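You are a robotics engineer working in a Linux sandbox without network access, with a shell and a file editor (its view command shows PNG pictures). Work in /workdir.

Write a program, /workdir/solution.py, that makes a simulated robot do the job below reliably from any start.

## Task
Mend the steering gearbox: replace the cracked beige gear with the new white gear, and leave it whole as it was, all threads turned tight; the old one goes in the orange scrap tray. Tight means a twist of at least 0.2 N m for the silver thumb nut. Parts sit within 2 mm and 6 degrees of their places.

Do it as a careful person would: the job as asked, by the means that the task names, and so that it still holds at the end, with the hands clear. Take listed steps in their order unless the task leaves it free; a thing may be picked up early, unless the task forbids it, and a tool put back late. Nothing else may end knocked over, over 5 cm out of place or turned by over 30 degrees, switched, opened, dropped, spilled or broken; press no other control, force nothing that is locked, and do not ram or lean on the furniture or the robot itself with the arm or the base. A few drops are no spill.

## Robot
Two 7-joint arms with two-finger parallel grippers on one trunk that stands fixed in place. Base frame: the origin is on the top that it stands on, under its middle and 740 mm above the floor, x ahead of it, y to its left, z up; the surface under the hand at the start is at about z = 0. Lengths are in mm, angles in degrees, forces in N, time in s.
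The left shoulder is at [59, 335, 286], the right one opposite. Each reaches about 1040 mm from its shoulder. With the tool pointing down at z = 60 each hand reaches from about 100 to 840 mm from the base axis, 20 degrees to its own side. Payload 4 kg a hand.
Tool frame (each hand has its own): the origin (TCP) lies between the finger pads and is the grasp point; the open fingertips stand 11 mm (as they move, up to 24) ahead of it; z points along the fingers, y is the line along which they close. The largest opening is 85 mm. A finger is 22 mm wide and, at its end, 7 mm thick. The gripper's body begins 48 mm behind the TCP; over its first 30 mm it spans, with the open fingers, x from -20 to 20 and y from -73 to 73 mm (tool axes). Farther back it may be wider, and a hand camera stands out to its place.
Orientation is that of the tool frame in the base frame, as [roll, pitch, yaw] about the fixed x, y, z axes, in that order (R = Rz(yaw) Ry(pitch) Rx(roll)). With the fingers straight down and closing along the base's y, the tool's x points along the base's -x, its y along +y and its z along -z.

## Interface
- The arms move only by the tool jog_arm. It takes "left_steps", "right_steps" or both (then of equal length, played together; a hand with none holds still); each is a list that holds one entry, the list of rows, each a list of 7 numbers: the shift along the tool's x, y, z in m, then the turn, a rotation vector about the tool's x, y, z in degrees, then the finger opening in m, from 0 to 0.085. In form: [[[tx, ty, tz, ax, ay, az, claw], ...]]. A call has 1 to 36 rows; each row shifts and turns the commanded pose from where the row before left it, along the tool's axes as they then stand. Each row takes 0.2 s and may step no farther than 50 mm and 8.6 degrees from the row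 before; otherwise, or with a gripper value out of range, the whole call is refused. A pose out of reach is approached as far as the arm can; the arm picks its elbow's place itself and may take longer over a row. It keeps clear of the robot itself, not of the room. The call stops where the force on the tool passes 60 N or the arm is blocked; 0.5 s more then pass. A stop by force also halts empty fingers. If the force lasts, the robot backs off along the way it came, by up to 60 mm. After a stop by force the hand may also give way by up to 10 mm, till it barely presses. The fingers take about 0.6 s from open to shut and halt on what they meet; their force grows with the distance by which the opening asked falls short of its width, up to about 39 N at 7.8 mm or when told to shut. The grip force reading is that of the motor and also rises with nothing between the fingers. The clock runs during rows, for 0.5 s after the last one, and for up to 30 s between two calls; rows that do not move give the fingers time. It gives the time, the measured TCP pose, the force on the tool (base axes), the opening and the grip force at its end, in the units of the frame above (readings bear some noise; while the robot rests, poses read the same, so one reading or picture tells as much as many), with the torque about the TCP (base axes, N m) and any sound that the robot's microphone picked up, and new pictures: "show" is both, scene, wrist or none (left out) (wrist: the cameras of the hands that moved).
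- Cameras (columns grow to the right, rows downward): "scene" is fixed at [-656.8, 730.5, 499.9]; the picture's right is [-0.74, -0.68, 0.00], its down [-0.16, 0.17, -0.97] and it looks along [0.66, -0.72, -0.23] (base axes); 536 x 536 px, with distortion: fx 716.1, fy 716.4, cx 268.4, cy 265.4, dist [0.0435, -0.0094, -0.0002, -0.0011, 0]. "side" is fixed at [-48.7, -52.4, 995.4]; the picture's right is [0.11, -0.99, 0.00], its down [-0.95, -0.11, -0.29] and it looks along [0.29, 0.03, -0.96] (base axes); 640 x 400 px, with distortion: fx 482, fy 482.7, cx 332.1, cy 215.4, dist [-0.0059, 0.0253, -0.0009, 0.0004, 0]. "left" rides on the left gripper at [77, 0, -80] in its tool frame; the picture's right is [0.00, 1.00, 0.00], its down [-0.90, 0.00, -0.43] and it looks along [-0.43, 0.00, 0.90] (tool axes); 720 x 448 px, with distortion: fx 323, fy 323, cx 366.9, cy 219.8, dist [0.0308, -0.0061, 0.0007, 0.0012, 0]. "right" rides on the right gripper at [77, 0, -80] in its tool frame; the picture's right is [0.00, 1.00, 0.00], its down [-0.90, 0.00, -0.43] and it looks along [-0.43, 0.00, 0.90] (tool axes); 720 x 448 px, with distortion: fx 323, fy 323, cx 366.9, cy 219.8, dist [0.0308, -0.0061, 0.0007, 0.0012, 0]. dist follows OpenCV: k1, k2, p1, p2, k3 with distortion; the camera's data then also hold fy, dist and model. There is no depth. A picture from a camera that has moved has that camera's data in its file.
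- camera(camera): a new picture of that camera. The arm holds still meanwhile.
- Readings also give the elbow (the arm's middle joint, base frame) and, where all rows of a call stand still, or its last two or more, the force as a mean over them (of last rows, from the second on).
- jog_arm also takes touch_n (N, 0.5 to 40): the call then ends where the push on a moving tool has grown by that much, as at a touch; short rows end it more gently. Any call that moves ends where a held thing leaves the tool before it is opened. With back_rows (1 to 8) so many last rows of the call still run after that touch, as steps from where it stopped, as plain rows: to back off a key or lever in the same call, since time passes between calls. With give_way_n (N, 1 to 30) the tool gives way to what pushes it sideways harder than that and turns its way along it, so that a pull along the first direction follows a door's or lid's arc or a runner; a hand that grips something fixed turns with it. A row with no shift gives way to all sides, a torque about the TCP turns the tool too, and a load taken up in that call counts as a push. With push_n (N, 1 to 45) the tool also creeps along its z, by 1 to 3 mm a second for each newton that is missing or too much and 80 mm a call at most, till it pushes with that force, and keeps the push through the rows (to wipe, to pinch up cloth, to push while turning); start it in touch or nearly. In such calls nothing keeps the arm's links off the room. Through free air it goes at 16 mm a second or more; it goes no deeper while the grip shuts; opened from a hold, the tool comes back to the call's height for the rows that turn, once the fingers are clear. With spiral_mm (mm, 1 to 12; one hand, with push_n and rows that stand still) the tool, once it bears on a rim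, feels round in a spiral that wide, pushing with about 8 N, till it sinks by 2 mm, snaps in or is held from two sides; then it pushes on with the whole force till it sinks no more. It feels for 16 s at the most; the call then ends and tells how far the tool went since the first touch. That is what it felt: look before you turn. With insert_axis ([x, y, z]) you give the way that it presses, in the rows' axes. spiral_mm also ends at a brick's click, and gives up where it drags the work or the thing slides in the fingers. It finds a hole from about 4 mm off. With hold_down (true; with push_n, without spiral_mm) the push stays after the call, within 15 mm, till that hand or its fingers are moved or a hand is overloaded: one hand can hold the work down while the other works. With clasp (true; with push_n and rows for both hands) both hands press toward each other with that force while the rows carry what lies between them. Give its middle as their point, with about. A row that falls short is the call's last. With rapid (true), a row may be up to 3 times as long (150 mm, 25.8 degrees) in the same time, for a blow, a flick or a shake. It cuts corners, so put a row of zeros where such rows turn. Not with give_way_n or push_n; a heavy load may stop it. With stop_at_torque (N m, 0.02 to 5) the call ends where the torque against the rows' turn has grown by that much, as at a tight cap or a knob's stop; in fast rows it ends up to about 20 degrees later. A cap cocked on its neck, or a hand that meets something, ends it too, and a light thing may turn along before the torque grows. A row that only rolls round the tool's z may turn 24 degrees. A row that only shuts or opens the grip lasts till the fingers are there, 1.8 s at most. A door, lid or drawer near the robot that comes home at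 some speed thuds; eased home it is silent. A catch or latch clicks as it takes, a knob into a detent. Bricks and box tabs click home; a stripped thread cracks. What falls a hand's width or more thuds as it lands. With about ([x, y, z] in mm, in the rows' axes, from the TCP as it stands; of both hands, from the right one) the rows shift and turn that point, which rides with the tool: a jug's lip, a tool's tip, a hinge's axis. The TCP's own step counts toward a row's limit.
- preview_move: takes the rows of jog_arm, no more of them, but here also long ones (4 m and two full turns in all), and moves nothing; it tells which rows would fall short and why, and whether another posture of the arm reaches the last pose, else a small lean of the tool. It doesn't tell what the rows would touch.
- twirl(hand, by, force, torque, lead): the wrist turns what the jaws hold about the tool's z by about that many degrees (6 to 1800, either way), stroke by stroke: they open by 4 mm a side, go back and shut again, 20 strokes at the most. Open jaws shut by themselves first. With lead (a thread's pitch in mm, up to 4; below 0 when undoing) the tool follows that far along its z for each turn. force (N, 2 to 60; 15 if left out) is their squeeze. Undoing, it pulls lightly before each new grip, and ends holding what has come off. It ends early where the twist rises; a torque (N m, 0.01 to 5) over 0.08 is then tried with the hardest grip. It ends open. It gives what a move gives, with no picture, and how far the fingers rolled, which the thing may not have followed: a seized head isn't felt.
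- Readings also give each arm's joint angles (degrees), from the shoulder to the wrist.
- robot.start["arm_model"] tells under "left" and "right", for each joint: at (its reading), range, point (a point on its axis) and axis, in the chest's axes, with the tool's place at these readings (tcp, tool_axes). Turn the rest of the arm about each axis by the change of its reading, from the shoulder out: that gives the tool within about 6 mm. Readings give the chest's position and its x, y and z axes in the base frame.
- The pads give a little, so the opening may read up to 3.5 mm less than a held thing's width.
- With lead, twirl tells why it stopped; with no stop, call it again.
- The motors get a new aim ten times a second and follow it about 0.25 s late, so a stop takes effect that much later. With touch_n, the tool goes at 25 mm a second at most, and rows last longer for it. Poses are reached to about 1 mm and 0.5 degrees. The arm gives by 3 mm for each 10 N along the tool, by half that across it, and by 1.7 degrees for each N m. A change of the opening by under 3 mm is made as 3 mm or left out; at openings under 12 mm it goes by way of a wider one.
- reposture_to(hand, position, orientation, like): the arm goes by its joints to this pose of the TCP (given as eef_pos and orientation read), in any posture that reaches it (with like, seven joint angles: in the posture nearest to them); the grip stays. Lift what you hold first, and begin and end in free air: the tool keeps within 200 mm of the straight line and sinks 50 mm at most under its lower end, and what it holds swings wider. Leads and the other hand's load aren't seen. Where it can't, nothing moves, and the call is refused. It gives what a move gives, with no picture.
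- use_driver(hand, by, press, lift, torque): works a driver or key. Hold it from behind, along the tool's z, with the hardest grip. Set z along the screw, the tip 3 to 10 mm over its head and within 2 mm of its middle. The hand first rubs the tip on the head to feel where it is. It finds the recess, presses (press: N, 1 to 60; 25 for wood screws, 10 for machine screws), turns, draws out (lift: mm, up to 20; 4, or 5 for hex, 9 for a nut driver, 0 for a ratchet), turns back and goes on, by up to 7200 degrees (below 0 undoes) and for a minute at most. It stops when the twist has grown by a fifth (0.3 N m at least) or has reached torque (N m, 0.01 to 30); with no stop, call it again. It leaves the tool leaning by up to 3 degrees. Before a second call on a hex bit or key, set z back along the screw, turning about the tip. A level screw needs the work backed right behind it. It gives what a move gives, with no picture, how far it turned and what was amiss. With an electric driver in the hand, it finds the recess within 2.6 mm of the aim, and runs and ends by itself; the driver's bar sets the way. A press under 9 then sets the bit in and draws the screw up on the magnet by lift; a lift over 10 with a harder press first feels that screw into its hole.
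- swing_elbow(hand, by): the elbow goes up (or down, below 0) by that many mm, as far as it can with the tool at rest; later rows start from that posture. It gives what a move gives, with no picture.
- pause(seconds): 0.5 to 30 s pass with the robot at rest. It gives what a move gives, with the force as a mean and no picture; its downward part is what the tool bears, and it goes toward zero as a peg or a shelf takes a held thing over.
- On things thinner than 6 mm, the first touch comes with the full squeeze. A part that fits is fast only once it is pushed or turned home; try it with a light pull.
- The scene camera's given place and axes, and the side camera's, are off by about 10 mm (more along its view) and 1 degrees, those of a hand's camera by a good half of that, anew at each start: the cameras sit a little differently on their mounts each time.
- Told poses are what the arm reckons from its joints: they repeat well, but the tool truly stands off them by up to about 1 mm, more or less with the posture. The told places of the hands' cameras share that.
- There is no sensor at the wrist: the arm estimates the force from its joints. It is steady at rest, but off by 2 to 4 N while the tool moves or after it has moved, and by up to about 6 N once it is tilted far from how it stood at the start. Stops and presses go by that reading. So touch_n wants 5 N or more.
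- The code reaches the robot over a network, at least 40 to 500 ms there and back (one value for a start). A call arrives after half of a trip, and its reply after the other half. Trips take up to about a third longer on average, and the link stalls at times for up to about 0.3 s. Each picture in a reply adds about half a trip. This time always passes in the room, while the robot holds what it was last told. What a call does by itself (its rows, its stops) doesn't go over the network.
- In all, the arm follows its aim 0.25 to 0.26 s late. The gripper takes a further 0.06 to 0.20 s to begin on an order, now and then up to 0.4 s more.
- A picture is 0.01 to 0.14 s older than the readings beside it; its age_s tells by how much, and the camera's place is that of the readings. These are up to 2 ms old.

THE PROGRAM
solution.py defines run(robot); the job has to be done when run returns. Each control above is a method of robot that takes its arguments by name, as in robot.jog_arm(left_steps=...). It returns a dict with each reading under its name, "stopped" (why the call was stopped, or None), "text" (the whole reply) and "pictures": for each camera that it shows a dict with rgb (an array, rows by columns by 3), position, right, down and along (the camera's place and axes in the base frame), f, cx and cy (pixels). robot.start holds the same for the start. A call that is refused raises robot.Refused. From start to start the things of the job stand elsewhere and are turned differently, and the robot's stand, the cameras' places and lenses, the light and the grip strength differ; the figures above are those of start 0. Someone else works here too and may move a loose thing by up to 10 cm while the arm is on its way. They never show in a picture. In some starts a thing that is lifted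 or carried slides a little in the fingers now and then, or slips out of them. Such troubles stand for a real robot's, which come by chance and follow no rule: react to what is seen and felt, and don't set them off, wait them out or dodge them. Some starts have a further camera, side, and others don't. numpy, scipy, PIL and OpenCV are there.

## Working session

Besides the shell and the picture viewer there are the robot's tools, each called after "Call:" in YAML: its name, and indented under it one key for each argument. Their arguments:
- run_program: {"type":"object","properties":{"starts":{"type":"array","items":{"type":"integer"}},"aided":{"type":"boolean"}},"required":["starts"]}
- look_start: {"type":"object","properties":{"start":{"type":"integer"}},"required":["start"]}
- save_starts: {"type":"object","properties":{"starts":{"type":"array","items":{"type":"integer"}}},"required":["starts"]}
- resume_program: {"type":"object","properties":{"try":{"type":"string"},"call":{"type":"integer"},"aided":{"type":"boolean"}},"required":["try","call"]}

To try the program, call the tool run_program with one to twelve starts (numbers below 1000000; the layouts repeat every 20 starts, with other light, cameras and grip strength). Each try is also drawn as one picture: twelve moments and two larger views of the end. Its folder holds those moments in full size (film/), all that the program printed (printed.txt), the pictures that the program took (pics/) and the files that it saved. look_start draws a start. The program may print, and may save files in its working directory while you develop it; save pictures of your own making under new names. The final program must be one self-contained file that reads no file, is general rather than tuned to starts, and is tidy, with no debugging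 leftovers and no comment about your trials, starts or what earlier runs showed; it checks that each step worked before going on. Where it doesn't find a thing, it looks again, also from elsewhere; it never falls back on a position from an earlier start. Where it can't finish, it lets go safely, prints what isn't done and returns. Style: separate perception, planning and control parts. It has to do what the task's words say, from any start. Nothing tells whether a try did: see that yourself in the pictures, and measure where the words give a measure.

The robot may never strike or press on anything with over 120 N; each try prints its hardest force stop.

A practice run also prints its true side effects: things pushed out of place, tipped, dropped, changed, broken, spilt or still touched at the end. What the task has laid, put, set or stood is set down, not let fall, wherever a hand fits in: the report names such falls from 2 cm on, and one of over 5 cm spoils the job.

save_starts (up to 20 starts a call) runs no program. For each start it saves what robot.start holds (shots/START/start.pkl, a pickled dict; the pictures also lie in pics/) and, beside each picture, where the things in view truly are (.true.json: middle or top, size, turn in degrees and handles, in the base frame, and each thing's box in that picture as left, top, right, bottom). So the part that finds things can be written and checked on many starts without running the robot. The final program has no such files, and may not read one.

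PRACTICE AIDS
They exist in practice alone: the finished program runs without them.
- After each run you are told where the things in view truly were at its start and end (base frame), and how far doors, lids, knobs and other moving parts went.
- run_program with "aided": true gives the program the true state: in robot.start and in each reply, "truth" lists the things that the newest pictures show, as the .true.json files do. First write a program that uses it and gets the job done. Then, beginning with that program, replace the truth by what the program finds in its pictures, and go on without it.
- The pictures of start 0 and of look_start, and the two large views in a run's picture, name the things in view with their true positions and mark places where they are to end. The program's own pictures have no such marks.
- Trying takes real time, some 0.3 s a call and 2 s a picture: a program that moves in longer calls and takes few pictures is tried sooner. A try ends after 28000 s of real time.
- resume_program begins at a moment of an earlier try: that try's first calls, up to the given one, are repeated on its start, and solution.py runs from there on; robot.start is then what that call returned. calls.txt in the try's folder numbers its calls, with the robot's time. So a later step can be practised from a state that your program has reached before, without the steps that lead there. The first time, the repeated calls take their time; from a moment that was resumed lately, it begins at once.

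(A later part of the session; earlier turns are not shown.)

```bash
cd /workdir && cat src/p2_planning.py
```

```text
# ======================================================================================
# Planning
# ======================================================================================

HOVER = 75.0         # how far the hand stands off a grip to look and to travel
FINGERTIP = 23.5     # ahead of the TCP, with the fingers on a part
MAX_ROLL = 135.0     # of the hand from the bearing of its arm
LEANS = (0, 6, -6, 11, -11, 17, -17, 24, -24, 32, -32)


@dataclass
class Prism:
    """An upright solid over a rectangle that is grown by the rounding."""
    middle: tuple
    half: tuple
    rounding: float
    bottom: float
    top: float
    yaw: float = 0.0

    def distance(self, points):
        q = np.abs(turned(points[..., :2] - self.middle[:2], -self.yaw)) - self.half
        u, v, z = q[..., 0], q[..., 1], points[..., 2]
        flat = (np.hypot(np.maximum(u, 0), np.maximum(v, 0))
                + np.minimum(np.maximum(u, v), 0) - self.rounding)
        upright = np.maximum(self.bottom - z, z - self.top)
        return (np.hypot(np.maximum(flat, 0), np.maximum(upright, 0))
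                + np.minimum(np.maximum(flat, upright), 0))


@dataclass
class Rod:
    start: np.ndarray
    end: np.ndarray
    radius: float

    def distance(self, points):
        along, offset = self.end - self.start, points - self.start
        share = np.clip(offset @ along / (along @ along), 0, 1)
        return np.linalg.norm(offset - share[..., None] * along, axis=-1) - self.radius


class Relief:
    """Things of unknown kind, given by their heights over the cells of the map."""

    def __init__(self, heights, known):
        """What stands on or by the known solids is left out; the rest is filled and widened."""
        cells = grid(MAP_X, MAP_Y, [4]).reshape(*heights.shape, 3)
        heights = np.where(np.min([solid.distance(cells) for solid in known], axis=0) < 22, 0, heights)
        heights = ndimage.grey_closing(heights, 3)
        heights = np.maximum(heights, ndimage.grey_dilation(heights, 5) - 60)
        levels = np.arange(0, MAP_TOP + 1, MAP_CELL)
        free = heights[..., None] <= levels
        self.field = (ndimage.distance_transform_edt(free) - 0.5) * MAP_CELL

    def distance(self, points):
        cells = (points - (MAP_X[0], MAP_Y[0], 0)) / MAP_CELL
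        inside = ndimage.map_coordinates(self.field, np.moveaxis(cells, -1, 0), order=1,
                                         mode="nearest")
        return np.maximum(inside, points[..., 2] - MAP_TOP)


def stand_solids():
    """The fixed parts of the robot: its mast and the columns of its arms."""
    return [Prism(MIDDLE, (0, 0), 50, 0, 85), Prism((-17.5, 0), (92.5, 30), 0, 85, 112),
            Rod(np.array([0.0, 0, 108]), np.array([-155.0, 0, 750]), 22),
            *(Prism(SHOULDER[hand], (0, 0), 50, 0, 335) for hand in HANDS)]


def arm_solids(hand, first_joint, elbow, pose):
    wrist = backed_off(pose, WRIST_TO_TCP)[:3]
    return [Prism(SHOULDER[hand], (26, 47), 20, 240, 335, -SIDE[hand] * first_joint),
            Rod(SHOULDER[hand] + (0, 0, 60), elbow, 52), Rod(elbow, wrist, 50),
            Rod(wrist, backed_off(pose, 60)[:3], 105)]


def part_solids(kind, place):
    bottom = place.foot[2]
    return [Prism(place.point(np.add(a, b) / 2), (np.hypot(*np.subtract(b, a)) / 2, 0), radius,
                  bottom, bottom + kind.height, place.yaw + bearing(np.subtract(b, a)))
            for a, b, radius in kind.outline]


def gearbox_solids(gearbox):
    """Its tabs, base, deck, wheels, nuts, hub and bridge."""
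    middle, yaw = gearbox.foot, gearbox.yaw
    return [Prism(middle, (122, 12), 0, 0, 8, yaw), Prism(middle, (102, 51), 0, 0, 10, yaw),
            Prism(middle, (96, 43), 0, 0, 54, yaw), Prism(middle, (39, 0), 29, 0, 86, yaw),
            *(Prism(gearbox.point(stud), (0, 0), 13, 0, 116) for stud in STUDS),
            Prism(gearbox.point(OUTPUT_SHAFT), (0, 0), 9, 0, 110),
            *part_solids(BRIDGE, Place(gearbox.point(MIDDLE, 92), yaw))]


def hand_balls(opening):
    """Balls (x, y, z, radius) in the tool's frame that stand for the hand and its wrist."""
    half, knuckle = opening / 2, 64 + 9 * opening / WIDE_OPEN
    tip = FINGERTIP + 0.5 - 13 * (opening / WIDE_OPEN) ** 2.5
    sides = np.array([-1, 1])
    return np.vstack([
        grid((-7, 7), sides * (half + 5), np.linspace(-12, tip - 4, 4), [5]),
        grid((-8, 8), sides * (half + 17), (-17, -32), [10]),
        grid((-10, 10), np.linspace(10 - knuckle, knuckle - 10, 7), (-53, -70), [12]),
        grid((71, 84, 96), (-8, 8), (-83, -95, -107), [10]),
        grid((-50, -36), (-10, 10), (-91, -103, -114), [10]),
        grid((50, 72), (-32, -11, 11, 32), [-157], [15]),
        grid([0], [0], np.linspace(-115, -WRIST_TO_TCP, 8), [46])])


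def part_balls(kind):
    """Balls in the part's own frame along its edge, at the level of its foot."""
    rims = [point + turned((radius - 4, 0), np.arange(0, 360, 30 if a == b else 90))
            for a, b, radius in kind.outline
            for point in np.linspace(a, b, 1 + int(np.hypot(*np.subtract(b, a)) / 20))]
    rims = np.vstack(rims)
    return np.column_stack([rims, np.full((len(rims), 2), 4.0)])


@dataclass
class Hold:
    """How a part hangs in a hand: its foot from the TCP (out, left, up), and its yaw."""
    offset: np.ndarray
    yaw: float
    lean: float

    @staticmethod
    def of(pose, place, lean):
        shift = place.foot - pose[:3]
        return Hold(np.append(turned(shift[:2], -pose[3]), shift[2]), place.yaw - pose[3], lean)

    def place_at(self, pose):
        return Place(Place(pose[:3], pose[3]).point(self.offset[:2], self.offset[2]),
                     pose[3] + self.yaw)

    def poses_for(self, feet, headings):
        """Poses with these headings that bring the part's foot to these points."""
        headings = np.atleast_1d(headings).astype(float)
        poses = np.empty((len(headings), 5))
        poses[:, :3] = feet - np.array([0, 0, self.offset[2]])
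        poses[:, :2] -= turned(self.offset[:2], headings)
        poses[:, 3], poses[:, 4] = headings, self.lean
        return poses

    def balls(self, kind):
        """The part's balls in the tool's frame."""
        balls = part_balls(kind)
        balls[:, :2] = turned(balls[:, :2], self.yaw)
        balls[:, :3] = (balls[:, :3] + self.offset) @ tool_axes(np.array([0, 0, 0, 0, self.lean]))
        return balls


@dataclass
class Grasp:
    hand: str
    pose: np.ndarray
    slant: float            # of the way to it
    cost: float

    def before(self, distance):
        return backed_off(self.pose, distance, self.slant)

    def refitted(self, kind, place):
        """The same grasp of the part where it now stands, with the least change of heading."""
        turns = np.array(kind.grip_turns or [self.pose[3] - place.yaw])
        changes = wrap(place.yaw + turns - self.pose[3])
        nearest = np.abs(changes).argmin()
        hold = nominal_hold(kind, self.pose[4], turns[nearest])
        pose = hold.poses_for(place.foot, self.pose[3] + changes[nearest])[0]
        return Grasp(self.hand, pose, self.slant, self.cost)


def nominal_hold(kind, lean, turn=0.0):
    """A grip with the heading `turn` off the part's yaw. A leaning pad has a low corner,
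    which stays as high as a level pad's edge and comes near the part's middle."""
    touch = np.array([-np.clip(0.3 * lean, -6, 6), 0, FINGERTIP])
    height = kind.grip_height - FINGERTIP + (11 - abs(touch[0])) * abs(np.sin(np.radians(lean)))
    offset = tool_axes(np.array([0, 0, 0, 0, lean])) @ touch
    return Hold(offset - np.append(turned((kind.grip_at, 0), -turn), height), -turn, lean)


def arm_bearing(hand, poses):
    return bearing(backed_off(poses, WRIST_TO_TCP)[..., :3] - SHOULDER[hand])


def unwound(hand, poses):
    """The same poses, with their headings within half a turn of the arm's bearing."""
    poses, middle = np.array(poses, float), arm_bearing(hand, poses)
    poses[..., 3] = middle + wrap(poses[..., 3] - middle)
    return poses


def reach_margin(hand, poses, max_roll=MAX_ROLL):
    """Roughly how many mm the poses lie inside what the arm reaches with its elbow up."""
    arm = backed_off(poses, WRIST_TO_TCP)[..., :3] - SHOULDER[hand]
    span, radial = np.linalg.norm(arm, axis=-1), np.hypot(arm[..., 0], arm[..., 1])
    corner = np.clip((FOREARM ** 2 + span ** 2 - UPPER_ARM ** 2) / (2 * FOREARM * span), -1, 1)
    slope = np.arctan2(arm[..., 2], radial) - np.arccos(corner)
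    forearm = np.concatenate([arm[..., :2] * (np.cos(slope) / radial)[..., None],
                              np.sin(slope)[..., None]], -1)
    bend = np.degrees(np.arccos(np.clip((forearm * tool_axes(poses)[..., 2]).sum(-1), -1, 1)))
    roll = np.abs(wrap(poses[..., 3] - bearing(arm)))
    return np.minimum.reduce([span - 255, 715 - span, radial - 140, 2 * (112 - bend),
                              2 * (max_roll - roll), 2 * (140 - np.abs(bearing(arm)))])


def stepped(path, shift, turn):
    """The poses along a path of straight legs, at most that far apart, less the first."""
    steps = []
    for a, b in zip(path, path[1:]):
        count = max(np.linalg.norm((b - a)[:3]) / shift, np.linalg.norm((b - a)[3:]) / turn)
        steps.extend(np.linspace(a, b, 1 + int(np.ceil(count)))[1:])
    return np.array(steps or path[-1:])


def ways_between(hand, a, b):
    """Straight and round the arm's column; the hand turns evenly against its arm."""
    ends = np.array([a, b])
    count = 2 + int(np.linalg.norm((b - a)[:3]) / 70)
    spokes = ends[:, :2] - SHOULDER[hand][:2]
    straight, round_about = np.linspace(a, b, count), np.linspace(a, b, count)
    round_about[:, :2] = SHOULDER[hand][:2] + turned(
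        np.outer(np.linspace(*np.hypot(*spokes.T), count), (1, 0)), np.linspace(*bearing(spokes), count))
    rolls = np.linspace(*(ends[:, 3] - arm_bearing(hand, ends)), count)
    for way in (straight, round_about):
        way[1:-1, 3] = (arm_bearing(hand, way) + rolls)[1:-1]
    return straight, round_about


def crossings(hand, a, b):
    """Ways from a to b, direct or by points ahead, turning on the way, after it or before it."""
    ways = list(ways_between(hand, a, b))
    for ahead in grid((260, 390), (0, 250, -250)):
        via = np.array([*ahead, max(a[2], b[2]), 0, 0])
        via[3] = arm_bearing(hand, via) + np.mean([end[3] - arm_bearing(hand, end) for end in (a, b)])
        ways += [np.vstack([first, second[1:]]) for first in ways_between(hand, a, via)
                 for second in ways_between(hand, via, b)]
    for way in ways:
        yield way
        for kept in (a, b):
            yield np.vstack([a, np.column_stack([way[:, :3], np.tile(kept[3:], (len(way), 1))]), b])


def ready_pose(hand):
    return np.array([430.0, 480 * SIDE[hand], 380, 0, 0])


def lookouts(hand):
    """Poses from which the hand's camera sees its side of the bench."""
    return [ready_pose(hand), *(np.array([x, y * SIDE[hand], z, 0.0, 0.0])
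                                for x, y, z in ((430, 130, 380), (290, 60, 330)))]


def rest_pose(hand, work):
    """Out to the hand's own side, with its arm pointing away from the work."""
    away = SIDE[hand] * bearing(SHOULDER[hand] - work)
    angle = SIDE[hand] * np.clip(away % 360, 60, 112)
    return np.array([*(SHOULDER[hand][:2] + turned((420, 0), angle)), 335, angle, 0])


def plain_posture(hand, pose):
    """The joint angles that reach an upright pose with the elbow straight up."""
    arm = backed_off(pose, WRIST_TO_TCP)[:3] - SHOULDER[hand]
    span, towards = np.linalg.norm(arm), bearing(arm)
    shoulder = np.degrees(np.arccos(arm[2] / span) - np.arccos(
        (UPPER_ARM ** 2 + span ** 2 - FOREARM ** 2) / (2 * UPPER_ARM * span)))
    elbow = np.degrees(np.arccos((span ** 2 - UPPER_ARM ** 2 - FOREARM ** 2) / (2 * UPPER_ARM * FOREARM)))
    return [-SIDE[hand] * towards, shoulder, 0, elbow, 0, 180 - shoulder - elbow,
            -SIDE[hand] * (pose[3] - towards)]


class Planner:
    """Chooses poses and paths that a hand reaches and that keep it clear of the solids."""

    def __init__(self):
        everywhere = Prism(MIDDLE, (2000, 2000), 0, 0, MAP_TOP)
        self.solids = {"stand": stand_solids(), "unknown": [everywhere]}

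    def distance(self, points, without=()):
        nearest = np.full(points.shape[:-1], np.inf)
        for name, solids in self.solids.items():
            for solid in solids if name not in without else ():
                nearest = np.minimum(nearest, solid.distance(points))
        return nearest

    def clearance(self, hand, poses, balls, without=()):
        points = poses[..., None, :3] + balls[:, :3] @ np.swapaxes(tool_axes(poses), -1, -2)
        return (self.distance(points, (hand, *without)) - balls[:, 3]).min(-1)

    def best(self, hand, poses, costs, balls, without=(), approach=0.0, slant=0.0,
             least=3.0, ample=25.0):
        """The cheapest pose that is free, and so is the approach to it, as (cost, pose)."""
        ways = np.stack([backed_off(poses, distance, slant)
                         for distance in np.linspace(0, approach, 1 + int(approach / 15))])
        margin = reach_margin(hand, ways).min(0)
        costs = costs + 0.3 * np.maximum(0, 40 - margin)
        order = [i for i in np.argsort(costs) if margin[i] >= 0 and np.isfinite(costs[i])]
        found = None
        for first in range(0, min(len(order), 900), 30):
            some = order[first:first + 30]
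            if found and found[0] <= costs[some[0]]:
                break
            room = self.clearance(hand, ways[:, some], balls, without).min(0)
            total = np.where(room >= least, costs[some] + 2 * np.maximum(0, ample - room), np.inf)
            if total.min() < (found[0] if found else np.inf):
                found = total.min(), unwound(hand, poses[some[total.argmin()]])
        return found

    def route(self, hand, start, goal, balls):
        """Legs up, across and down, the lowest and plainest with room to spare; or None."""
        ends = np.array([start, unwound(hand, goal)])
        room_at_ends = self.clearance(hand, ends, balls)
        reach = min(0.0, reach_margin(hand, ends, MAX_ROLL + 15).min() - 1)
        least_lack, fallback = np.inf, None
        for z in np.arange(ends[:, 2].min(), 430, 45):
            up, down = at_height(ends, np.maximum(ends[:, 2], z))
            for across in crossings(hand, up, down):
                legs = [[ends[0], up], across, [down, ends[1]]]
                poses = stepped(np.vstack(legs), 20, 10)
                if reach_margin(hand, poses, MAX_ROLL + 15).min() < reach:
                    continue
                away = np.linalg.norm(poses[:, None, :2] - ends[:, :2], axis=-1)
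                wanted = np.minimum(20, (room_at_ends - 2 + 0.15 * away).min(1))
                room = self.clearance(hand, poses, balls)
                lack = (wanted - room).max()
                if lack <= 0:
                    return legs
                if lack < least_lack and room.min() >= min(3, room_at_ends.min() - 2):
                    least_lack, fallback = lack, legs
        return fallback

    def viewpoint(self, hand, target, z, balls, heading, insist=0.02, askance=0.0):
        """A pose at this height, with about this heading, that sees the target about that
        far to one side, as (cost, pose)."""
        spread = np.linspace(-0.9, 0.9, 19) * (z + 80 - target[2])
        poses = grid(target[0] + spread, target[1] + spread, [z], heading + np.arange(0, 360, 20), [0])
        seen = np.einsum("ni,nij->nj", target - poses[:, :3], tool_axes(poses)) - CAMERA_IN_TOOL
        inward = np.degrees(np.arctan2(-seen[:, 0], seen[:, 2]))
        aside = np.degrees(np.arctan2(seen[:, 1], seen[:, 2]))
        costs = np.abs(inward - 17) + np.abs(aside - askance) + insist * np.abs(wrap(poses[:, 3] - heading))
        costs[(inward < 5) | (inward > 40) | (np.abs(aside) > 30)] = np.inf
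        return self.best(hand, poses, costs, balls, least=12)

    def grasp(self, hand, part, place, leans, heading, without=(), axis=None):
        """The best grasp of a part that stands there, with the hand along the axis if given."""
        kind, options = part.kind, []
        turns = np.array(kind.grip_turns or np.arange(0, 360, 10.0))
        if axis is not None:
            turns = turns[np.abs(wrap(place.yaw + turns - axis, 180)) < 15]
        for lean, slant in sorted(grid(leans, (0, 15, -15)).tolist(), key=lambda o: np.abs(o).sum()):
            awkward = abs(lean) + abs(slant)
            if any(option.cost <= awkward for option in options):
                break
            holds = [nominal_hold(kind, lean, turn) for turn in turns]
            poses = unwound(hand, np.vstack([h.poses_for(place.foot, place.yaw - h.yaw) for h in holds]))
            costs = (awkward + 0.04 * np.abs(poses[:, 3] - heading)
                     + 0.04 * np.abs(poses[:, 3] - arm_bearing(hand, poses)))
            balls = np.vstack([hand_balls(kind.opening), holds[0].balls(kind)])
            found = self.best(hand, poses, costs, balls, (part.name, *without), HOVER, slant)
            if found:
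                options.append(Grasp(hand, found[1], slant, found[0]))
        return min(options, key=lambda option: option.cost, default=None)

    def sweep(self, hand, point):
        """The widest range of headings that the hand can turn through over a nut."""
        middle = bearing(point - SHOULDER[hand])
        poses = grid(*point[:, None], middle + np.arange(1 - MAX_ROLL, MAX_ROLL, 4), [0])
        free = np.ones(len(poses), bool)
        for rise in (0, 8):
            raised = backed_off(poses, rise)
            free &= reach_margin(hand, raised) >= 0
            free &= self.clearance(hand, raised, hand_balls(NUT.opening), ["gearbox"]) >= 6
        runs, count = ndimage.label(free)
        if not count:
            return None
        headings = poses[runs == 1 + np.bincount(runs)[1:].argmax(), 3]
        return (headings[0], headings[-1]) if headings[-1] - headings[0] >= 60 else None

    def parking(self, hand, part, hold, pose, taker=None):
        """A pose near this one that stands the held part on free mat, where the taker's
        hand can pick it up. What both hands reach is kept for handing over."""
        kind = part.kind
        feet = grid(np.arange(120, 620, 20), np.arange(-700, 701, 20), [0])
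        narrowest = max(radius for _, _, radius in kind.outline)
        feet = feet[self.distance(feet + (0, 0, 5), HANDS) >= narrowest + 24]
        upright = np.pad(feet + (0, 0, kind.grip_height), ((0, 0), (0, 2)))
        reaches = {h: np.minimum(*(reach_margin(h, backed_off(upright, d), 360) for d in (0, HOVER)))
                   for h in HANDS}
        reach = reaches[taker or hand]
        cramped = np.maximum(0, 80 - reach) + np.maximum(0, 110 - self.distance(feet + (0, 0, 105), HANDS))
        if not taker:
            cramped += 70 * (np.minimum(*reaches.values()) > 20)
        feet, cramped = feet[reach >= 15], cramped[reach >= 15]
        headings = np.arange(0, 360, 15.0)
        poses = unwound(hand, hold.poses_for(np.repeat(feet, len(headings), 0), np.tile(headings, len(feet))))
        costs = (0.3 * np.repeat(cramped, len(headings))
                 + 0.06 * np.linalg.norm(poses[:, :2] - pose[:2], axis=1)
                 + 0.03 * np.abs(poses[:, 3] - pose[3])
                 + 0.06 * np.abs(poses[:, 3] - arm_bearing(hand, poses)))
        usable = reach_margin(hand, poses) >= 20
        usable[usable] = self.clearance(hand, poses[usable], hold.balls(kind)[::3], HANDS) >= 24
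        balls = np.vstack([hand_balls(kind.opening), hold.balls(kind)])
        found = self.best(hand, poses[usable], costs[usable], balls, approach=HOVER, least=15, ample=35)
        return found and found[1]

    def into_tray(self, hand, kind, hold, tray, heading):
        """The best pose that stands the held part in the tray, or None."""
        slack = np.divide(TRAY_SIZE, 2) - kind.radius - 14
        options = grid(*(np.linspace(-s, s, 5) for s in slack), np.arange(0, 360, 15))
        feet = np.array([tray.point(uv, TRAY_FLOOR) for uv in options[:, :2]])
        poses = unwound(hand, hold.poses_for(feet, options[:, 2]))
        costs = (0.4 * np.hypot(options[:, 0], options[:, 1]) + abs(hold.lean)
                 + 0.04 * np.abs(poses[:, 3] - heading))
        balls = np.vstack([hand_balls(kind.opening), hold.balls(kind)])
        found = self.best(hand, poses, costs, balls, ["tray"], HOVER)
        return found and found[1]

    def onto_seat(self, hand, part, hold, gearbox, heading):
        """The pose that seats the held gear or bridge; a gear's wheel then meshes."""
        seat = part.seat(gearbox)
        turns = np.arange(WHEEL_TEETH) * 360 / WHEEL_TEETH if part.kind.teeth else np.zeros(1)
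        headings = seat.yaw - hold.yaw + turns
        poses = unwound(hand, hold.poses_for(seat.foot, headings))
        askew = np.abs(wrap(headings - gearbox.yaw, 180))
        costs = np.where(askew < 15, 0.3 * askew + 0.04 * np.abs(poses[:, 3] - heading), np.inf)
        found = self.best(hand, poses, costs, hand_balls(part.kind.opening), ["gearbox"], HOVER)
        return found and found[1]
```

```bash
cd /workdir && cat src/p3_control.py
```

```text
# ======================================================================================
# Control
# ======================================================================================

MAX_ROWS = 36


class Link:
    """The robot and its newest readings."""

    def __init__(self, robot):
        self.robot, self.state = robot, robot.start

    def call(self, control, **arguments):
        """Runs a control and tells why it was stopped, if it was."""
        try:
            self.state = getattr(self.robot, control)(**arguments)
        except self.robot.Refused as refusal:
            raise Trouble(f"{control} was refused: {refusal}") from refusal
        return self.state["stopped"]

    def picture(self, camera):
        return self.robot.camera(camera=camera)["pictures"][camera]


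class Arm:
    """Turns poses into the rows of jog_arm, keeping track of the pose that it aims at."""

    def __init__(self, link, hand):
        self.link, self.hand = link, hand
        self.opening = WIDE_OPEN
        self.aim, self.aim_axes = self.position, self.axes
        self.strained = False   # it has fallen short of a pose in its present posture

    def reading(self, name):
        return np.array(self.link.state[f"{self.hand}_{name}"], float)

    @property
    def position(self):
        return self.reading("eef_pos")

    @property
    def axes(self):
        return Rotation.from_euler("xyz", self.reading("orientation"), degrees=True)

    @property
    def width(self):
        return float(self.reading("gripper_width"))

    @property
    def pose(self):
        """The measured pose; the last joint tells which way round the hand has turned."""
        _, y, z = self.axes.as_matrix().T
        heading = np.degrees(np.arctan2(y[0], -y[1]))
        lean = np.degrees(np.arctan2(z[:2] @ turned((1, 0), heading), -z[2]))
        pose = np.array([*self.position, heading, lean])
        about = arm_bearing(self.hand, pose) - SIDE[self.hand] * self.reading("joint angles")[6]
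        pose[3] = about + wrap(heading - about)
        return pose

    def solids(self):
        return arm_solids(self.hand, self.reading("joint angles")[0], self.reading("elbow"), self.pose)

    def row(self, shift=(0, 0, 0), turn=(0, 0, 0)):
        """A row in the tool's axes, with the aim moved on by it."""
        self.aim = self.aim + self.aim_axes.apply(shift)
        self.aim_axes = self.aim_axes * Rotation.from_rotvec(turn, degrees=True)
        return [float(v) for v in (*np.divide(shift, 1000), *turn, self.opening / 1000)]

    def row_to(self, pose):
        back, axes = self.aim_axes.inv(), Rotation.from_matrix(tool_axes(pose))
        return self.row(back.apply(pose[:3] - self.aim), (back * axes).as_rotvec(degrees=True))

    def grip_row(self, opening):
        self.opening = min(opening, WIDE_OPEN)
        return self.row()

    def roll_rows(self, angle, step=24.0, lead=0.0):
        """Rows that turn the hand clockwise, sinking by the lead in each turn."""
        count = max(1, int(np.ceil(abs(angle) / step)))
        return [self.row((0, 0, lead * angle / 360 / count), (0, 0, angle / count)) for _ in range(count)]

    def play(self, rows, **options):
        """Runs the rows and tells why they were stopped, if they were. The aim is then drawn
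        toward the measured pose, so that the next move makes up for what this one lacked."""
        for first in range(0, len(rows), MAX_ROWS):
            steps = {f"{self.hand}_steps": [rows[first:first + MAX_ROWS]]}
            stopped = self.link.call("jog_arm", **steps, **options)
            if stopped:
                break
        shift, turn = self.position - self.aim, self.aim_axes.inv() * self.axes
        astray = np.linalg.norm(shift) > 8 or np.degrees(turn.magnitude()) > 4
        share = 1.0 if stopped or astray or "push_n" in options else 0.6
        self.aim = self.aim + share * shift
        self.aim_axes = self.aim_axes * Rotation.from_rotvec(share * turn.as_rotvec())
        if stopped and (not options or "left the tool" in stopped):
            raise Trouble(f"the {self.hand} hand {stopped}")
        if astray and not stopped and "push_n" not in options:
            self.strained = True
            raise Trouble(f"the {self.hand} hand falls short")
        return stopped

    def follow(self, path, step=42.0, **options):
        return self.play([self.row_to(pose) for pose in stepped(path, step, 7.5)], **options)

    def move(self, pose, step=42.0, **options):
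        return self.follow([self.pose, pose], step, **options)

    def settle(self, pose, tolerance=0.45):
        """Goes to a pose, and corrects until the hand reads within the tolerance of it."""
        for _ in range(5):
            self.move(pose)
            error = self.pose - pose
            if np.hypot(*error[:2]) < tolerance and abs(error[3]) < tolerance:
                return

    def lower(self, pose, force=7.0):
        """Goes slowly toward a pose; tells whether something was touched on the way."""
        return bool(self.move(pose, 4.0, touch_n=force))

    def grip(self, opening):
        self.play([self.grip_row(opening)])

    def is_wound_up(self, goal):
        """Tells whether the arm needs another posture to get to a pose."""
        swing = arm_bearing(self.hand, goal) - arm_bearing(self.hand, self.pose)
        return self.strained or abs(self.reading("joint angles")[0] - SIDE[self.hand] * swing) > 165

    def reposture(self, pose):
        """Rises, and goes by the joints to an upright pose with the elbow straight up."""
        self.strained = False
        self.move(at_height(self.pose, max(self.pose[2], pose[2])))
        orientation = Rotation.from_matrix(tool_axes(pose)).as_euler("xyz", degrees=True)
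        self.link.call("reposture_to", hand=self.hand, position=pose[:3].tolist(),
                       orientation=orientation.tolist(),
                       like=[float(angle) for angle in plain_posture(self.hand, pose)])
        self.aim, self.aim_axes = self.position, self.axes

    def withstands(self, torque):
        """Tries a clockwise twist on what lies between the fingers, and lets go of it."""
        stopped = self.link.call("twirl", hand=self.hand, by=20, torque=torque, lead=THREAD_PITCH)
        self.aim, self.aim_axes, self.opening = self.position, self.axes, self.width
        return "torque asked for" in (stopped or "")

    def feel_for_hole(self, reach):
        self.play([self.row(), self.row()], push_n=8, spiral_mm=reach)


class HandCamera:
    """Takes pictures with a hand's camera, placed in the same frame as that hand's poses."""

    def __init__(self, link, arm):
        self.link, self.arm = link, arm
        self.mount = Mount()
        self.offsets = []

    def look(self):
        picture = self.link.picture(self.arm.hand)
        expected = self.arm.position + self.arm.axes.apply(CAMERA_IN_TOOL)
        self.offsets.append(picture["position"] - expected)
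        return View(picture, self.mount, np.median(self.offsets, axis=0))
```

```bash
cd /workdir && cat src/p4_job.py
```

```text
# ======================================================================================
# The job
# ======================================================================================

TIGHT = 0.25         # N m
TRIES = 5


class Mechanic:
    """Does the job step by step. One hand works at a time, while the other rests."""

    def __init__(self, robot):
        self.link, self.planner = Link(robot), Planner()
        self.arms = {hand: Arm(self.link, hand) for hand in HANDS}
        self.cameras = {hand: HandCamera(self.link, self.arms[hand]) for hand in HANDS}
        self.rests = {hand: ready_pose(hand) for hand in HANDS}
        self.gearbox = {}       # as each hand that can work on it reckons its place
        self.overviews = []
        self.hand = None        # the hand at work
        self.held, self.hold = None, None
        self.nuts = [Part(f"nut {n}", NUT, stud, 100, True) for n, stud in enumerate(STUDS, 1)]
        self.bridge = Part("bridge", BRIDGE, MIDDLE, 92, True)
        self.red = Part("red gear", OUTPUT_GEAR, OUTPUT_SHAFT, 76, True)
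        self.blue = Part("blue gear", double_gear("blue"), MIDDLE_SHAFT, 66, True)
        self.old = Part("cracked gear", double_gear("beige"), INPUT_SHAFT, 56, True)
        self.new = Part("new gear", double_gear("white"), INPUT_SHAFT, 56)
        self.tray = Part("tray", TRAY)
        self.things = [*self.nuts, self.bridge, self.red, self.blue, self.old, self.new, self.tray]

    @property
    def arm(self):
        return self.arms[self.hand]

    def steps(self):
        """The whole job, as (words, method, arguments)."""
        yield "take the starting posture", self.take_posture, ()
        yield "find the gearbox", self.survey, ()
        for thing in (self.new, self.tray):
            yield f"find the {thing.name}", self.find, (thing,)
        for part in (*self.nuts, self.bridge, self.red, self.blue):
            yield f"take off the {part.name}", self.remove, (part,)
        yield "put the cracked gear in the tray", self.scrap, ()
        for gear, driver in ((self.new, None), (self.blue, self.new), (self.red, self.blue)):
            yield f"fit the {gear.name}", self.fit_gear, (gear, driver)
        yield "fit the bridge", self.fit_bridge, ()
        for nut in reversed(self.nuts):
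            yield f"screw {nut.name} tight", self.fit_nut, (nut,)
        yield "move the hands clear", self.rest, ()

    def persist(self, words, step, arguments):
        """Does a step, starting it anew after trouble; tells whether it is done."""
        for _ in range(TRIES):
            try:
                step(*arguments)
                return True
            except Trouble as trouble:
                print(f"Trying to {words}: {trouble}")
                self.recover()
        return False

    def recover(self):
        """Draws the hand back, empty; what it still holds is set down."""
        if self.hand is None:
            return
        arm = self.arm
        try:
            if self.held and arm.width < 4:
                self.lose(self.held, self.hold.place_at(arm.pose).foot)
            if not self.held and not arm.opening:
                arm.grip(max(arm.width + 12, 30))
            if arm.position[2] < 170:
                arm.move(backed_off(arm.pose, 50), 15)
            if self.held:
                self.park()
        except Trouble as trouble:
            print(f"Backing off: {trouble}")

    # ---- moving about ----

    def take_posture(self):
        for hand, arm in self.arms.items():
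            arm.reposture(ready_pose(hand))
            self.planner.solids[hand] = arm.solids()

    def balls(self, hand):
        if self.held and hand == self.hand:
            return np.vstack([hand_balls(self.held.kind.width), self.hold.balls(self.held.kind)])
        return hand_balls(self.arms[hand].opening)

    def travel(self, hand, pose, opening=None):
        if self.hand != hand:
            self.rest()
        self.hand = hand
        if opening and opening != self.arm.opening:
            self.arm.grip(opening)
        if self.arm.is_wound_up(pose):
            self.arm.reposture(ready_pose(hand))
        legs = self.planner.route(hand, self.arm.pose, pose, self.balls(hand))
        if not legs:
            raise Trouble(f"the {hand} hand has no free way to {pose[:3].round()}")
        for leg in legs:
            if np.abs(np.subtract(leg[-1], leg[0])).max() > 0.5:
                self.arm.follow(leg)

    def rest(self):
        if self.hand:
            self.travel(self.hand, self.rests[self.hand])
            self.planner.solids[self.hand] = self.arm.solids()
            self.hand = None

    def switch_cost(self, hand):
        return 0 if hand == self.hand else 12

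    # ---- looking ----

    def look(self):
        return self.cameras[self.hand].look()

    def look_at(self, target, z, turn=0.0):
        """A picture of a point by the hand that gets there best, or None."""
        options = []
        for hand in [self.hand] if self.held else self.gearbox:
            heading = self.arms[hand].pose[3] if hand == self.hand else bearing(target - SHOULDER[hand])
            found = self.planner.viewpoint(hand, target, z, self.balls(hand), heading + turn,
                                           0.3 if turn else 0.05)
            if found:
                options.append((found[0] + self.switch_cost(hand), hand, found[1]))
        if not options:
            return None
        self.travel(*min(options, key=lambda option: option[0])[1:])
        return self.look()

    def look_round(self):
        views = []
        for hand in HANDS:
            for pose in lookouts(hand):
                self.travel(hand, pose, WIDE_OPEN)
                views.append(self.look())
        self.overviews += views
        return views

    def map_unknown(self):
        known = [solid for name, solids in self.planner.solids.items()
                 for solid in solids if name not in ("unknown", *HANDS)]
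        self.planner.solids["unknown"] = [Relief(heights_over_mat(self.overviews), known)]

    def survey(self):
        """Finds the gearbox, and calibrates each hand's camera on it."""
        score, rough = max(map(match_gearbox, self.look_round()), key=lambda found: found[0])
        if score < 0.5:
            raise Trouble("no gearbox is in sight")
        rough.foot[2] = 0
        self.planner.solids["gearbox"] = gearbox_solids(rough)
        self.map_unknown()
        self.rests = {hand: rest_pose(hand, rough.foot) for hand in HANDS}
        for hand in HANDS:
            self.travel(hand, self.rests[hand])
        for hand in sorted(HANDS, key=lambda hand: -np.linalg.norm(rough.foot - SHOULDER[hand])):
            views = []
            for turn, z, askance in ((-110, 215, 14), (-55, 260, -14), (0, 215, 14),
                                     (55, 260, 14), (110, 215, -14)):
                found = self.planner.viewpoint(hand, rough.point(MIDDLE, NUT_TOP), z, self.balls(hand),
                                               bearing(rough.foot - SHOULDER[hand]) + turn, 0.3, askance)
                if found:
                    self.travel(hand, found[1])
                    views.append(self.look())
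            place = calibrate(views, rough) if views else None
            if place:
                self.gearbox[hand] = rough = place
                self.planner.solids["gearbox"] = gearbox_solids(place)
                self.overviews += views
        if not self.gearbox:
            raise Trouble("the pictures do not settle where the gearbox stands")

    def put(self, thing, place):
        """Notes where a thing stands outside the gearbox, or that it stands nowhere."""
        thing.place, thing.lost = place, False
        self.planner.solids[thing.name] = part_solids(thing.kind, place) if place else []

    def lose(self, part, point):
        """Notes that a part must be looked for, from below this point on."""
        self.put(part, Place(point * (1, 1, 0)))
        part.lost, part.seated, self.held = True, False, None

    def sight(self, view, thing, near):
        """Tells whether a picture shows the thing near a point, and notes its place if so."""
        others = [o.place for o in self.things if o is not thing and o.kind is thing.kind and o.place]
        place = view and recognise(view, thing.kind, near, 130, others)
        if place:
            self.put(thing, place)
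        return bool(place)

    def find(self, thing):
        """Looks for a thing on the mat: where it was, then where overviews show its like."""
        def spots():
            if thing.place:
                yield thing.place.foot
            yield from likely_spots(self.overviews, thing.kind)[:3]
            if not self.held:
                yield from likely_spots(self.look_round(), thing.kind)[:5]

        for spot in spots():
            for z, turn in ((190, 0), (260, 100), (190, 160)):
                view = self.look_at(spot, z + 2 * thing.kind.radius - 56, turn)
                if self.sight(view, thing, spot):
                    self.map_unknown()
                    return view
        raise Trouble(f"the {thing.name} is not to be seen")

    # ---- picking up and setting down ----

    def close_on(self, kind):
        self.arm.grip(0)
        if abs(self.arm.width - kind.width) > 1.5:
            raise Trouble(f"the fingers shut to {self.arm.width} mm, not {kind.width}")

    def descend(self, grasp, kind):
        """Brings the open fingers down round a part."""
        self.arm.settle(grasp.before(kind.height + FINGERTIP + 4 - kind.grip_height))
        if self.arm.lower(grasp.pose):
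            raise Trouble("the fingers met something on their way down")
        self.arm.settle(grasp.pose)

    def lift(self, part, place, grasp):
        """Lifts the gripped part from its place."""
        self.held, self.hold = part, Hold.of(self.arm.pose, place, grasp.pose[4])
        self.hold.offset[1] = 0
        self.put(part, None)
        start = self.arm.pose
        self.arm.follow([start, backed_off(start, 40, grasp.slant)], 6)
        part.seated = False
        self.arm.move(grasp.before(HOVER))
        self.slide_in_grip()

    def slide_in_grip(self):
        """How far the held part is seen from where it was gripped."""
        kind, pose = self.held.kind, self.arm.pose
        if self.arm.width < kind.width / 2:
            raise Trouble(f"the {self.held.name} has left the fingers")
        expected = self.hold.place_at(pose)
        score, seen = measure_part(self.look(), kind, expected, 6)
        self.link.robot.note('in hand', self.held.name, round(score, 2), turned((seen.foot - expected.foot)[:2], -pose[3]).round(2), round(seen.yaw - expected.yaw, 2), self.hold)
        return np.hypot(*(seen.foot - expected.foot)[:2]) if score > 0.25 else 0.0

    def choose_grasp(self, part, hands):
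        """An upright grasp by one of these hands, or else any grasp that gets the part out."""
        options = []
        for takers, leans, detour in ((hands, [0], 0), (self.gearbox, LEANS, 40)):
            if all(grasp.cost > detour for grasp in options):
                for hand in takers:
                    grasp = self.planner.grasp(hand, part, part.place, leans, self.arms[hand].pose[3])
                    if grasp and self.planner.route(hand, self.arms[hand].pose, grasp.before(HOVER),
                                                    hand_balls(part.kind.opening)):
                        grasp.cost += detour + self.switch_cost(hand)
                        options.append(grasp)
        if not options:
            raise Trouble(f"no hand can get at the {part.name}")
        return min(options, key=lambda grasp: grasp.cost)

    def pick_up(self, part, hands):
        """Picks a part up from the mat, following it if it has been moved."""
        for _ in range(TRIES):
            if part.lost:
                self.find(part)
            planned = self.choose_grasp(part, hands)
            self.travel(planned.hand, planned.before(HOVER), part.kind.opening)
            if not self.sight(self.look(), part, part.place.foot):
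                self.find(part)
                continue
            grasp = planned.refitted(part.kind, part.place)
            self.link.robot.note('pick', part.name, planned, (grasp.pose - planned.pose).round(1), part.place)
            if np.abs(grasp.pose - planned.pose).max() < 4:
                self.descend(grasp, part.kind)
                self.close_on(part.kind)
                self.lift(part, part.place, grasp)
                return
        raise Trouble(f"the {part.name} does not stay where it is seen")

    def fetch(self, part, hands):
        """Gets a part upright into one of the hands, by way of free mat if need be."""
        if not hands:
            raise Trouble(f"no hand reaches where the {part.name} is to go")
        for _ in range(TRIES):
            if not self.held:
                self.pick_up(part, hands)
            if self.hand in hands and self.hold.lean == 0:
                return
            self.park(taker=self.hand if self.hand in hands else hands[0])
        raise Trouble(f"the {part.name} cannot be gripped upright")

    def let_go(self, lift=HOVER):
        """Opens the fingers and draws back; gives the place where the part was left."""
        part, place = self.held, self.hold.place_at(self.arm.pose)
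        self.arm.grip(part.kind.opening)
        self.held = None
        pose = self.arm.pose
        self.arm.follow([pose, backed_off(pose, lift)], 20)
        return place

    def set_down(self, pose):
        """Lowers the held part until it stands."""
        part = self.held
        self.travel(self.hand, backed_off(pose, HOVER))
        self.arm.move(backed_off(pose, 12), 20)
        if not self.arm.lower(backed_off(pose, -8)):
            raise Trouble(f"nothing bears the {part.name}")
        if self.arm.position[2] > pose[2] + 9:
            raise Trouble(f"something is in the way of the {part.name}")
        floor = self.hold.place_at(pose).foot[2]
        place = self.let_go()
        place.foot[2] = floor
        self.put(part, place)

    def park(self, taker=None):
        """Stands the held part on free mat, where the taker can pick it up."""
        part = self.held
        pose = self.planner.parking(self.hand, part, self.hold, self.arm.pose, taker)
        if pose is None:
            raise Trouble(f"there is no room for the {part.name}")
        self.set_down(pose)
        if not self.sight(self.look(), part, part.place.foot):
            self.find(part)

    # ---- taking the gearbox apart ----

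    def remove(self, part):
        if part.seated:
            self.unscrew(part) if part.kind is NUT else self.lift_off(part)
        if self.held:
            self.park()
        if part.lost:
            self.find(part)

    def seat_grasps(self, part):
        """Grasps of a part on its seat, by the hands that are at ease there."""
        grasps = [self.planner.grasp(hand, part, part.seat(gearbox), [0], self.arms[hand].pose[3],
                                     ["gearbox"], gearbox.yaw) for hand, gearbox in self.gearbox.items()]
        grasps = sorted(filter(None, grasps), key=lambda grasp: grasp.cost)
        if not grasps:
            raise Trouble(f"no hand can get at the seat of the {part.name}")
        return [grasp for grasp in grasps if grasp.cost < max(18, grasps[0].cost + 5)]

    def lift_off(self, part, preferred=HANDS):
        """Lifts a gear or the bridge off its seat."""
        grasp = min(self.seat_grasps(part),
                    key=lambda g: g.cost + self.switch_cost(g.hand) + 60 * (g.hand not in preferred))
        gearbox = self.gearbox[grasp.hand]
        self.travel(grasp.hand, grasp.before(HOVER - 30), part.kind.opening)
        if part.kind.teeth:
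            self.confirm_seated(part)
            part.first_yaw = part.seat_yaw
            grasp = grasp.refitted(part.kind, part.seat(gearbox))
            self.travel(grasp.hand, grasp.before(HOVER - 30), part.kind.opening)
        self.descend(grasp, part.kind)
        self.close_on(part.kind)
        self.lift(part, part.seat(gearbox), grasp)

    def scrap(self):
        """Takes the cracked gear out and stands it in the tray."""
        old, tray = self.old, self.tray
        hands = [hand for hand in self.gearbox if self.planner.into_tray(
            hand, old.kind, nominal_hold(old.kind, 0), tray.place, 0) is not None]
        if old.seated:
            self.lift_off(old, hands)
        if self.held or not self.is_scrapped():
            self.fetch(old, hands)
            self.find(tray)
            pose = self.planner.into_tray(self.hand, old.kind, self.hold, tray.place, self.arm.pose[3])
            if pose is None:
                raise Trouble("the tray is out of reach")
            self.set_down(pose)
            if not self.is_scrapped():
                raise Trouble("the cracked gear is not in the tray")
        self.new.first_yaw = old.first_yaw

    def is_scrapped(self):
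        view = self.find(self.old)
        return lies_in_tray(view, self.old.kind, self.old.place)

    # ---- nuts ----

    def over_nut(self, nut, heading):
        seat = nut.seat(self.gearbox[nut.hand])
        return np.array([*seat.point(MIDDLE, NUT.grip_height - min(nut.rise, 0)), heading, 0])

    def sweep(self, nut, hand):
        return self.planner.sweep(hand, nut.seat(self.gearbox[hand]).point(MIDDLE, NUT.grip_height))

    def regrip(self, nut, heading):
        """Lets go of the nut, turns back to the heading and grips it again."""
        arm = self.arm
        arm.play([arm.grip_row(NUT.opening), *arm.roll_rows(arm.pose[3] - heading)])
        arm.settle(self.over_nut(nut, heading), 1.0)
        self.close_on(NUT)

    def turn_nut(self, nut, heading, step=24.0, **options):
        """Turns the gripped nut along its thread to the heading; tells why it stopped early."""
        start = self.arm.pose[3]
        stopped = self.arm.play(self.arm.roll_rows(start - heading, step, THREAD_PITCH), **options)
        nut.rise += (self.arm.pose[3] - start) / 360 * THREAD_PITCH
        return stopped

    def thread_holds(self):
        """Pulls lightly on the gripped nut, and tells whether it stays."""
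        pose = self.arm.pose
        self.arm.move(backed_off(pose, 3.5), 1.2)
        self.link.robot.note('pull', round(self.arm.position[2] - pose[2], 1))
        return self.arm.position[2] - pose[2] < 1.6

    def unscrew(self, nut):
        """Turns a nut off its stud and lifts it."""
        sweeps = {hand: sweep for hand in self.gearbox if (sweep := self.sweep(nut, hand))}
        if not sweeps:
            raise Trouble(f"no hand can turn {nut.name}")
        nut.hand = max(sweeps, key=lambda hand: np.ptp(sweeps[hand]) - 4 * self.switch_cost(hand))
        first, last = sweeps[nut.hand]
        grasp = Grasp(nut.hand, self.over_nut(nut, first), 0, 0)
        self.travel(nut.hand, grasp.before(HOVER - 30), NUT.opening)
        self.descend(grasp, NUT)
        goal = (THREAD_TURNS + 0.15) * THREAD_PITCH
        while goal < (THREAD_TURNS + 4) * THREAD_PITCH:
            self.regrip(nut, first)
            self.turn_nut(nut, min(last, first + 5 + max(0, goal - nut.rise) * 360 / THREAD_PITCH))
            if nut.rise >= goal:
                pose = self.arm.pose
                if not self.thread_holds():
                    nut.rise = THREAD_TURNS * THREAD_PITCH
                    foot = self.arm.position - (0, 0, NUT.grip_height)
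                    self.lift(nut, Place(foot), Grasp(nut.hand, pose, 0, 0))
                    return
                goal += THREAD_PITCH / 2
        raise Trouble(f"{nut.name} does not come off")

    def start_nut(self, nut):
        """Sets a nut on the tip of its stud."""
        nut.rise = THREAD_TURNS * THREAD_PITCH
        self.fetch(nut, [nut.hand])
        pose = self.over_nut(nut, self.sweep(nut, nut.hand)[1])
        pose = self.hold.poses_for(pose[:3] - (0, 0, NUT.grip_height), pose[3])[0]
        self.slide_on(nut, pose, STUD_TOP, 2.5, (0, 0, 0))
        nut.seated, self.held = True, None

    def fit_nut(self, nut):
        """Screws a nut down until it is tight."""
        if not nut.seated:
            self.start_nut(nut)
        first, last = self.sweep(nut, nut.hand)
        if self.arm.opening:
            grasp = Grasp(nut.hand, self.over_nut(nut, last), 0, 0)
            self.travel(nut.hand, grasp.before(HOVER - 30), NUT.opening)
            self.descend(grasp, NUT)
            self.close_on(NUT)
        for _ in range(4):
            nut.rise = min(nut.rise, THREAD_TURNS * THREAD_PITCH)
            self.turn_nut(nut, first, push_n=5)
            caught = self.thread_holds()
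            self.regrip(nut, last)
            if caught:
                break
            nut.rise = THREAD_TURNS * THREAD_PITCH
        else:
            raise Trouble(f"{nut.name} does not catch the thread")
        while nut.rise > -2 * THREAD_PITCH:
            stopped = self.turn_nut(nut, first, stop_at_torque=0.3)
            self.regrip(nut, last)
            if nut.rise < (THREAD_PITCH if stopped else 0):
                self.turn_nut(nut, last - 35, 3)
                self.arm.grip(NUT.opening)
                tight = self.arm.withstands(TIGHT)
                self.link.robot.note('tight', nut.rise, tight)
                if tight:
                    nut.rise = 0.0
                    self.arm.grip(NUT.opening)
                    self.arm.move(backed_off(self.arm.pose, HOVER - 30), 20)
                    self.confirm_seated(nut)
                    return
                self.regrip(nut, last)
        raise Trouble(f"{nut.name} does not get tight")

    # ---- building the gearbox up ----

    def slide_on(self, part, pose, pin_top, tolerance, twists):
        """Lowers the held part over its pins to the pose. Where it stops short, it feels
        for the hole, or tries the next twist."""
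        arm = self.arm
        self.travel(self.hand, backed_off(pose, HOVER))
        if self.slide_in_grip() > 2.5:
            raise Trouble(f"the {part.name} has slid in the fingers")
        clear = pin_top - self.hold.place_at(pose).foot[2]
        arm.settle(backed_off(pose, clear + 5), 0.3)
        for twist, next_twist in zip(twists, (*twists[1:], 0)):
            arm.lower(backed_off(pose + (0, 0, 0, twist, 0), -4))
            high = arm.position[2] - pose[2]
            self.link.robot.note('slide', part.name, twist, round(high, 1))
            if high > max(clear - 8, tolerance):
                arm.feel_for_hole(3)
                if arm.position[2] - pose[2] < high - 1.5:
                    pose[:2] = arm.position[:2]
                high = arm.position[2] - pose[2]
                self.link.robot.note('spiral', round(high, 1))
            if high < tolerance:
                return
            arm.move(backed_off(pose + (0, 0, 0, twist, 0), high + 3), 3)
            arm.settle(backed_off(pose + (0, 0, 0, next_twist, 0), high + 3), 0.3)
        raise Trouble(f"the {part.name} stops {high:.0f} mm short of its seat")

    def seat_pose(self, part):
        self.fetch(part, [grasp.hand for grasp in self.seat_grasps(part)])
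        pose = self.planner.onto_seat(self.hand, part, self.hold, self.gearbox[self.hand], self.arm.pose[3])
        if pose is None:
            raise Trouble(f"the {part.name} is gripped the wrong way round")
        return pose

    def fit_gear(self, gear, driver):
        """Slides a gear on its shaft, turned so that it meshes with the one that drives it."""
        drive = wrap(driver.seat_yaw - driver.first_yaw, 360 / PINION_TEETH) if driver else 0.0
        gear.seat_yaw = gear.first_yaw - drive * PINION_TEETH / WHEEL_TEETH
        third = 120 / WHEEL_TEETH
        self.slide_on(gear, self.seat_pose(gear), SHAFT_TOP, 2.0, (0, third, -third, 0, third, -third))
        gear.seat_yaw = self.let_go(HOVER - 30).yaw - self.gearbox[self.hand].yaw
        self.confirm_seated(gear)

    def fit_bridge(self):
        self.slide_on(self.bridge, self.seat_pose(self.bridge), STUD_TOP, 1.5, (0, 0.6, -0.6, 1.2, -1.2))
        self.let_go(HOVER - 30)
        self.confirm_seated(self.bridge)

    def confirm_seated(self, part):
        """Looks at a part's seat, also from elsewhere, and notes how a gear is turned there.
        A part that is not seen there counts as lost."""
        for turn in (0, 90, 180):
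            top = part.seat(self.gearbox[self.hand]).point(MIDDLE, part.kind.height)
            view = self.look_at(top, 200, turn) if turn else self.look()
            gearbox = self.gearbox[self.hand]
            place = view and check_seat(view, part.kind, part.seat(gearbox))
            self.link.robot.note('seated', part.name, place, part.seat(gearbox))
            if place:
                part.seated, part.seat_yaw = True, place.yaw - gearbox.yaw
                return
        self.lose(part, top)
        raise Trouble(f"the {part.name} is not to be seen on its seat")


def run(robot):
    mechanic = Mechanic(robot)
    steps = list(mechanic.steps())
    for number, (words, step, arguments) in enumerate(steps):
        if not mechanic.persist(words, step, arguments):
            mechanic.persist(*steps[-1])
            print("Not done: " + "; ".join(words for words, _, _ in steps[number:-1]))
            return
    print("The gearbox is mended.")
```

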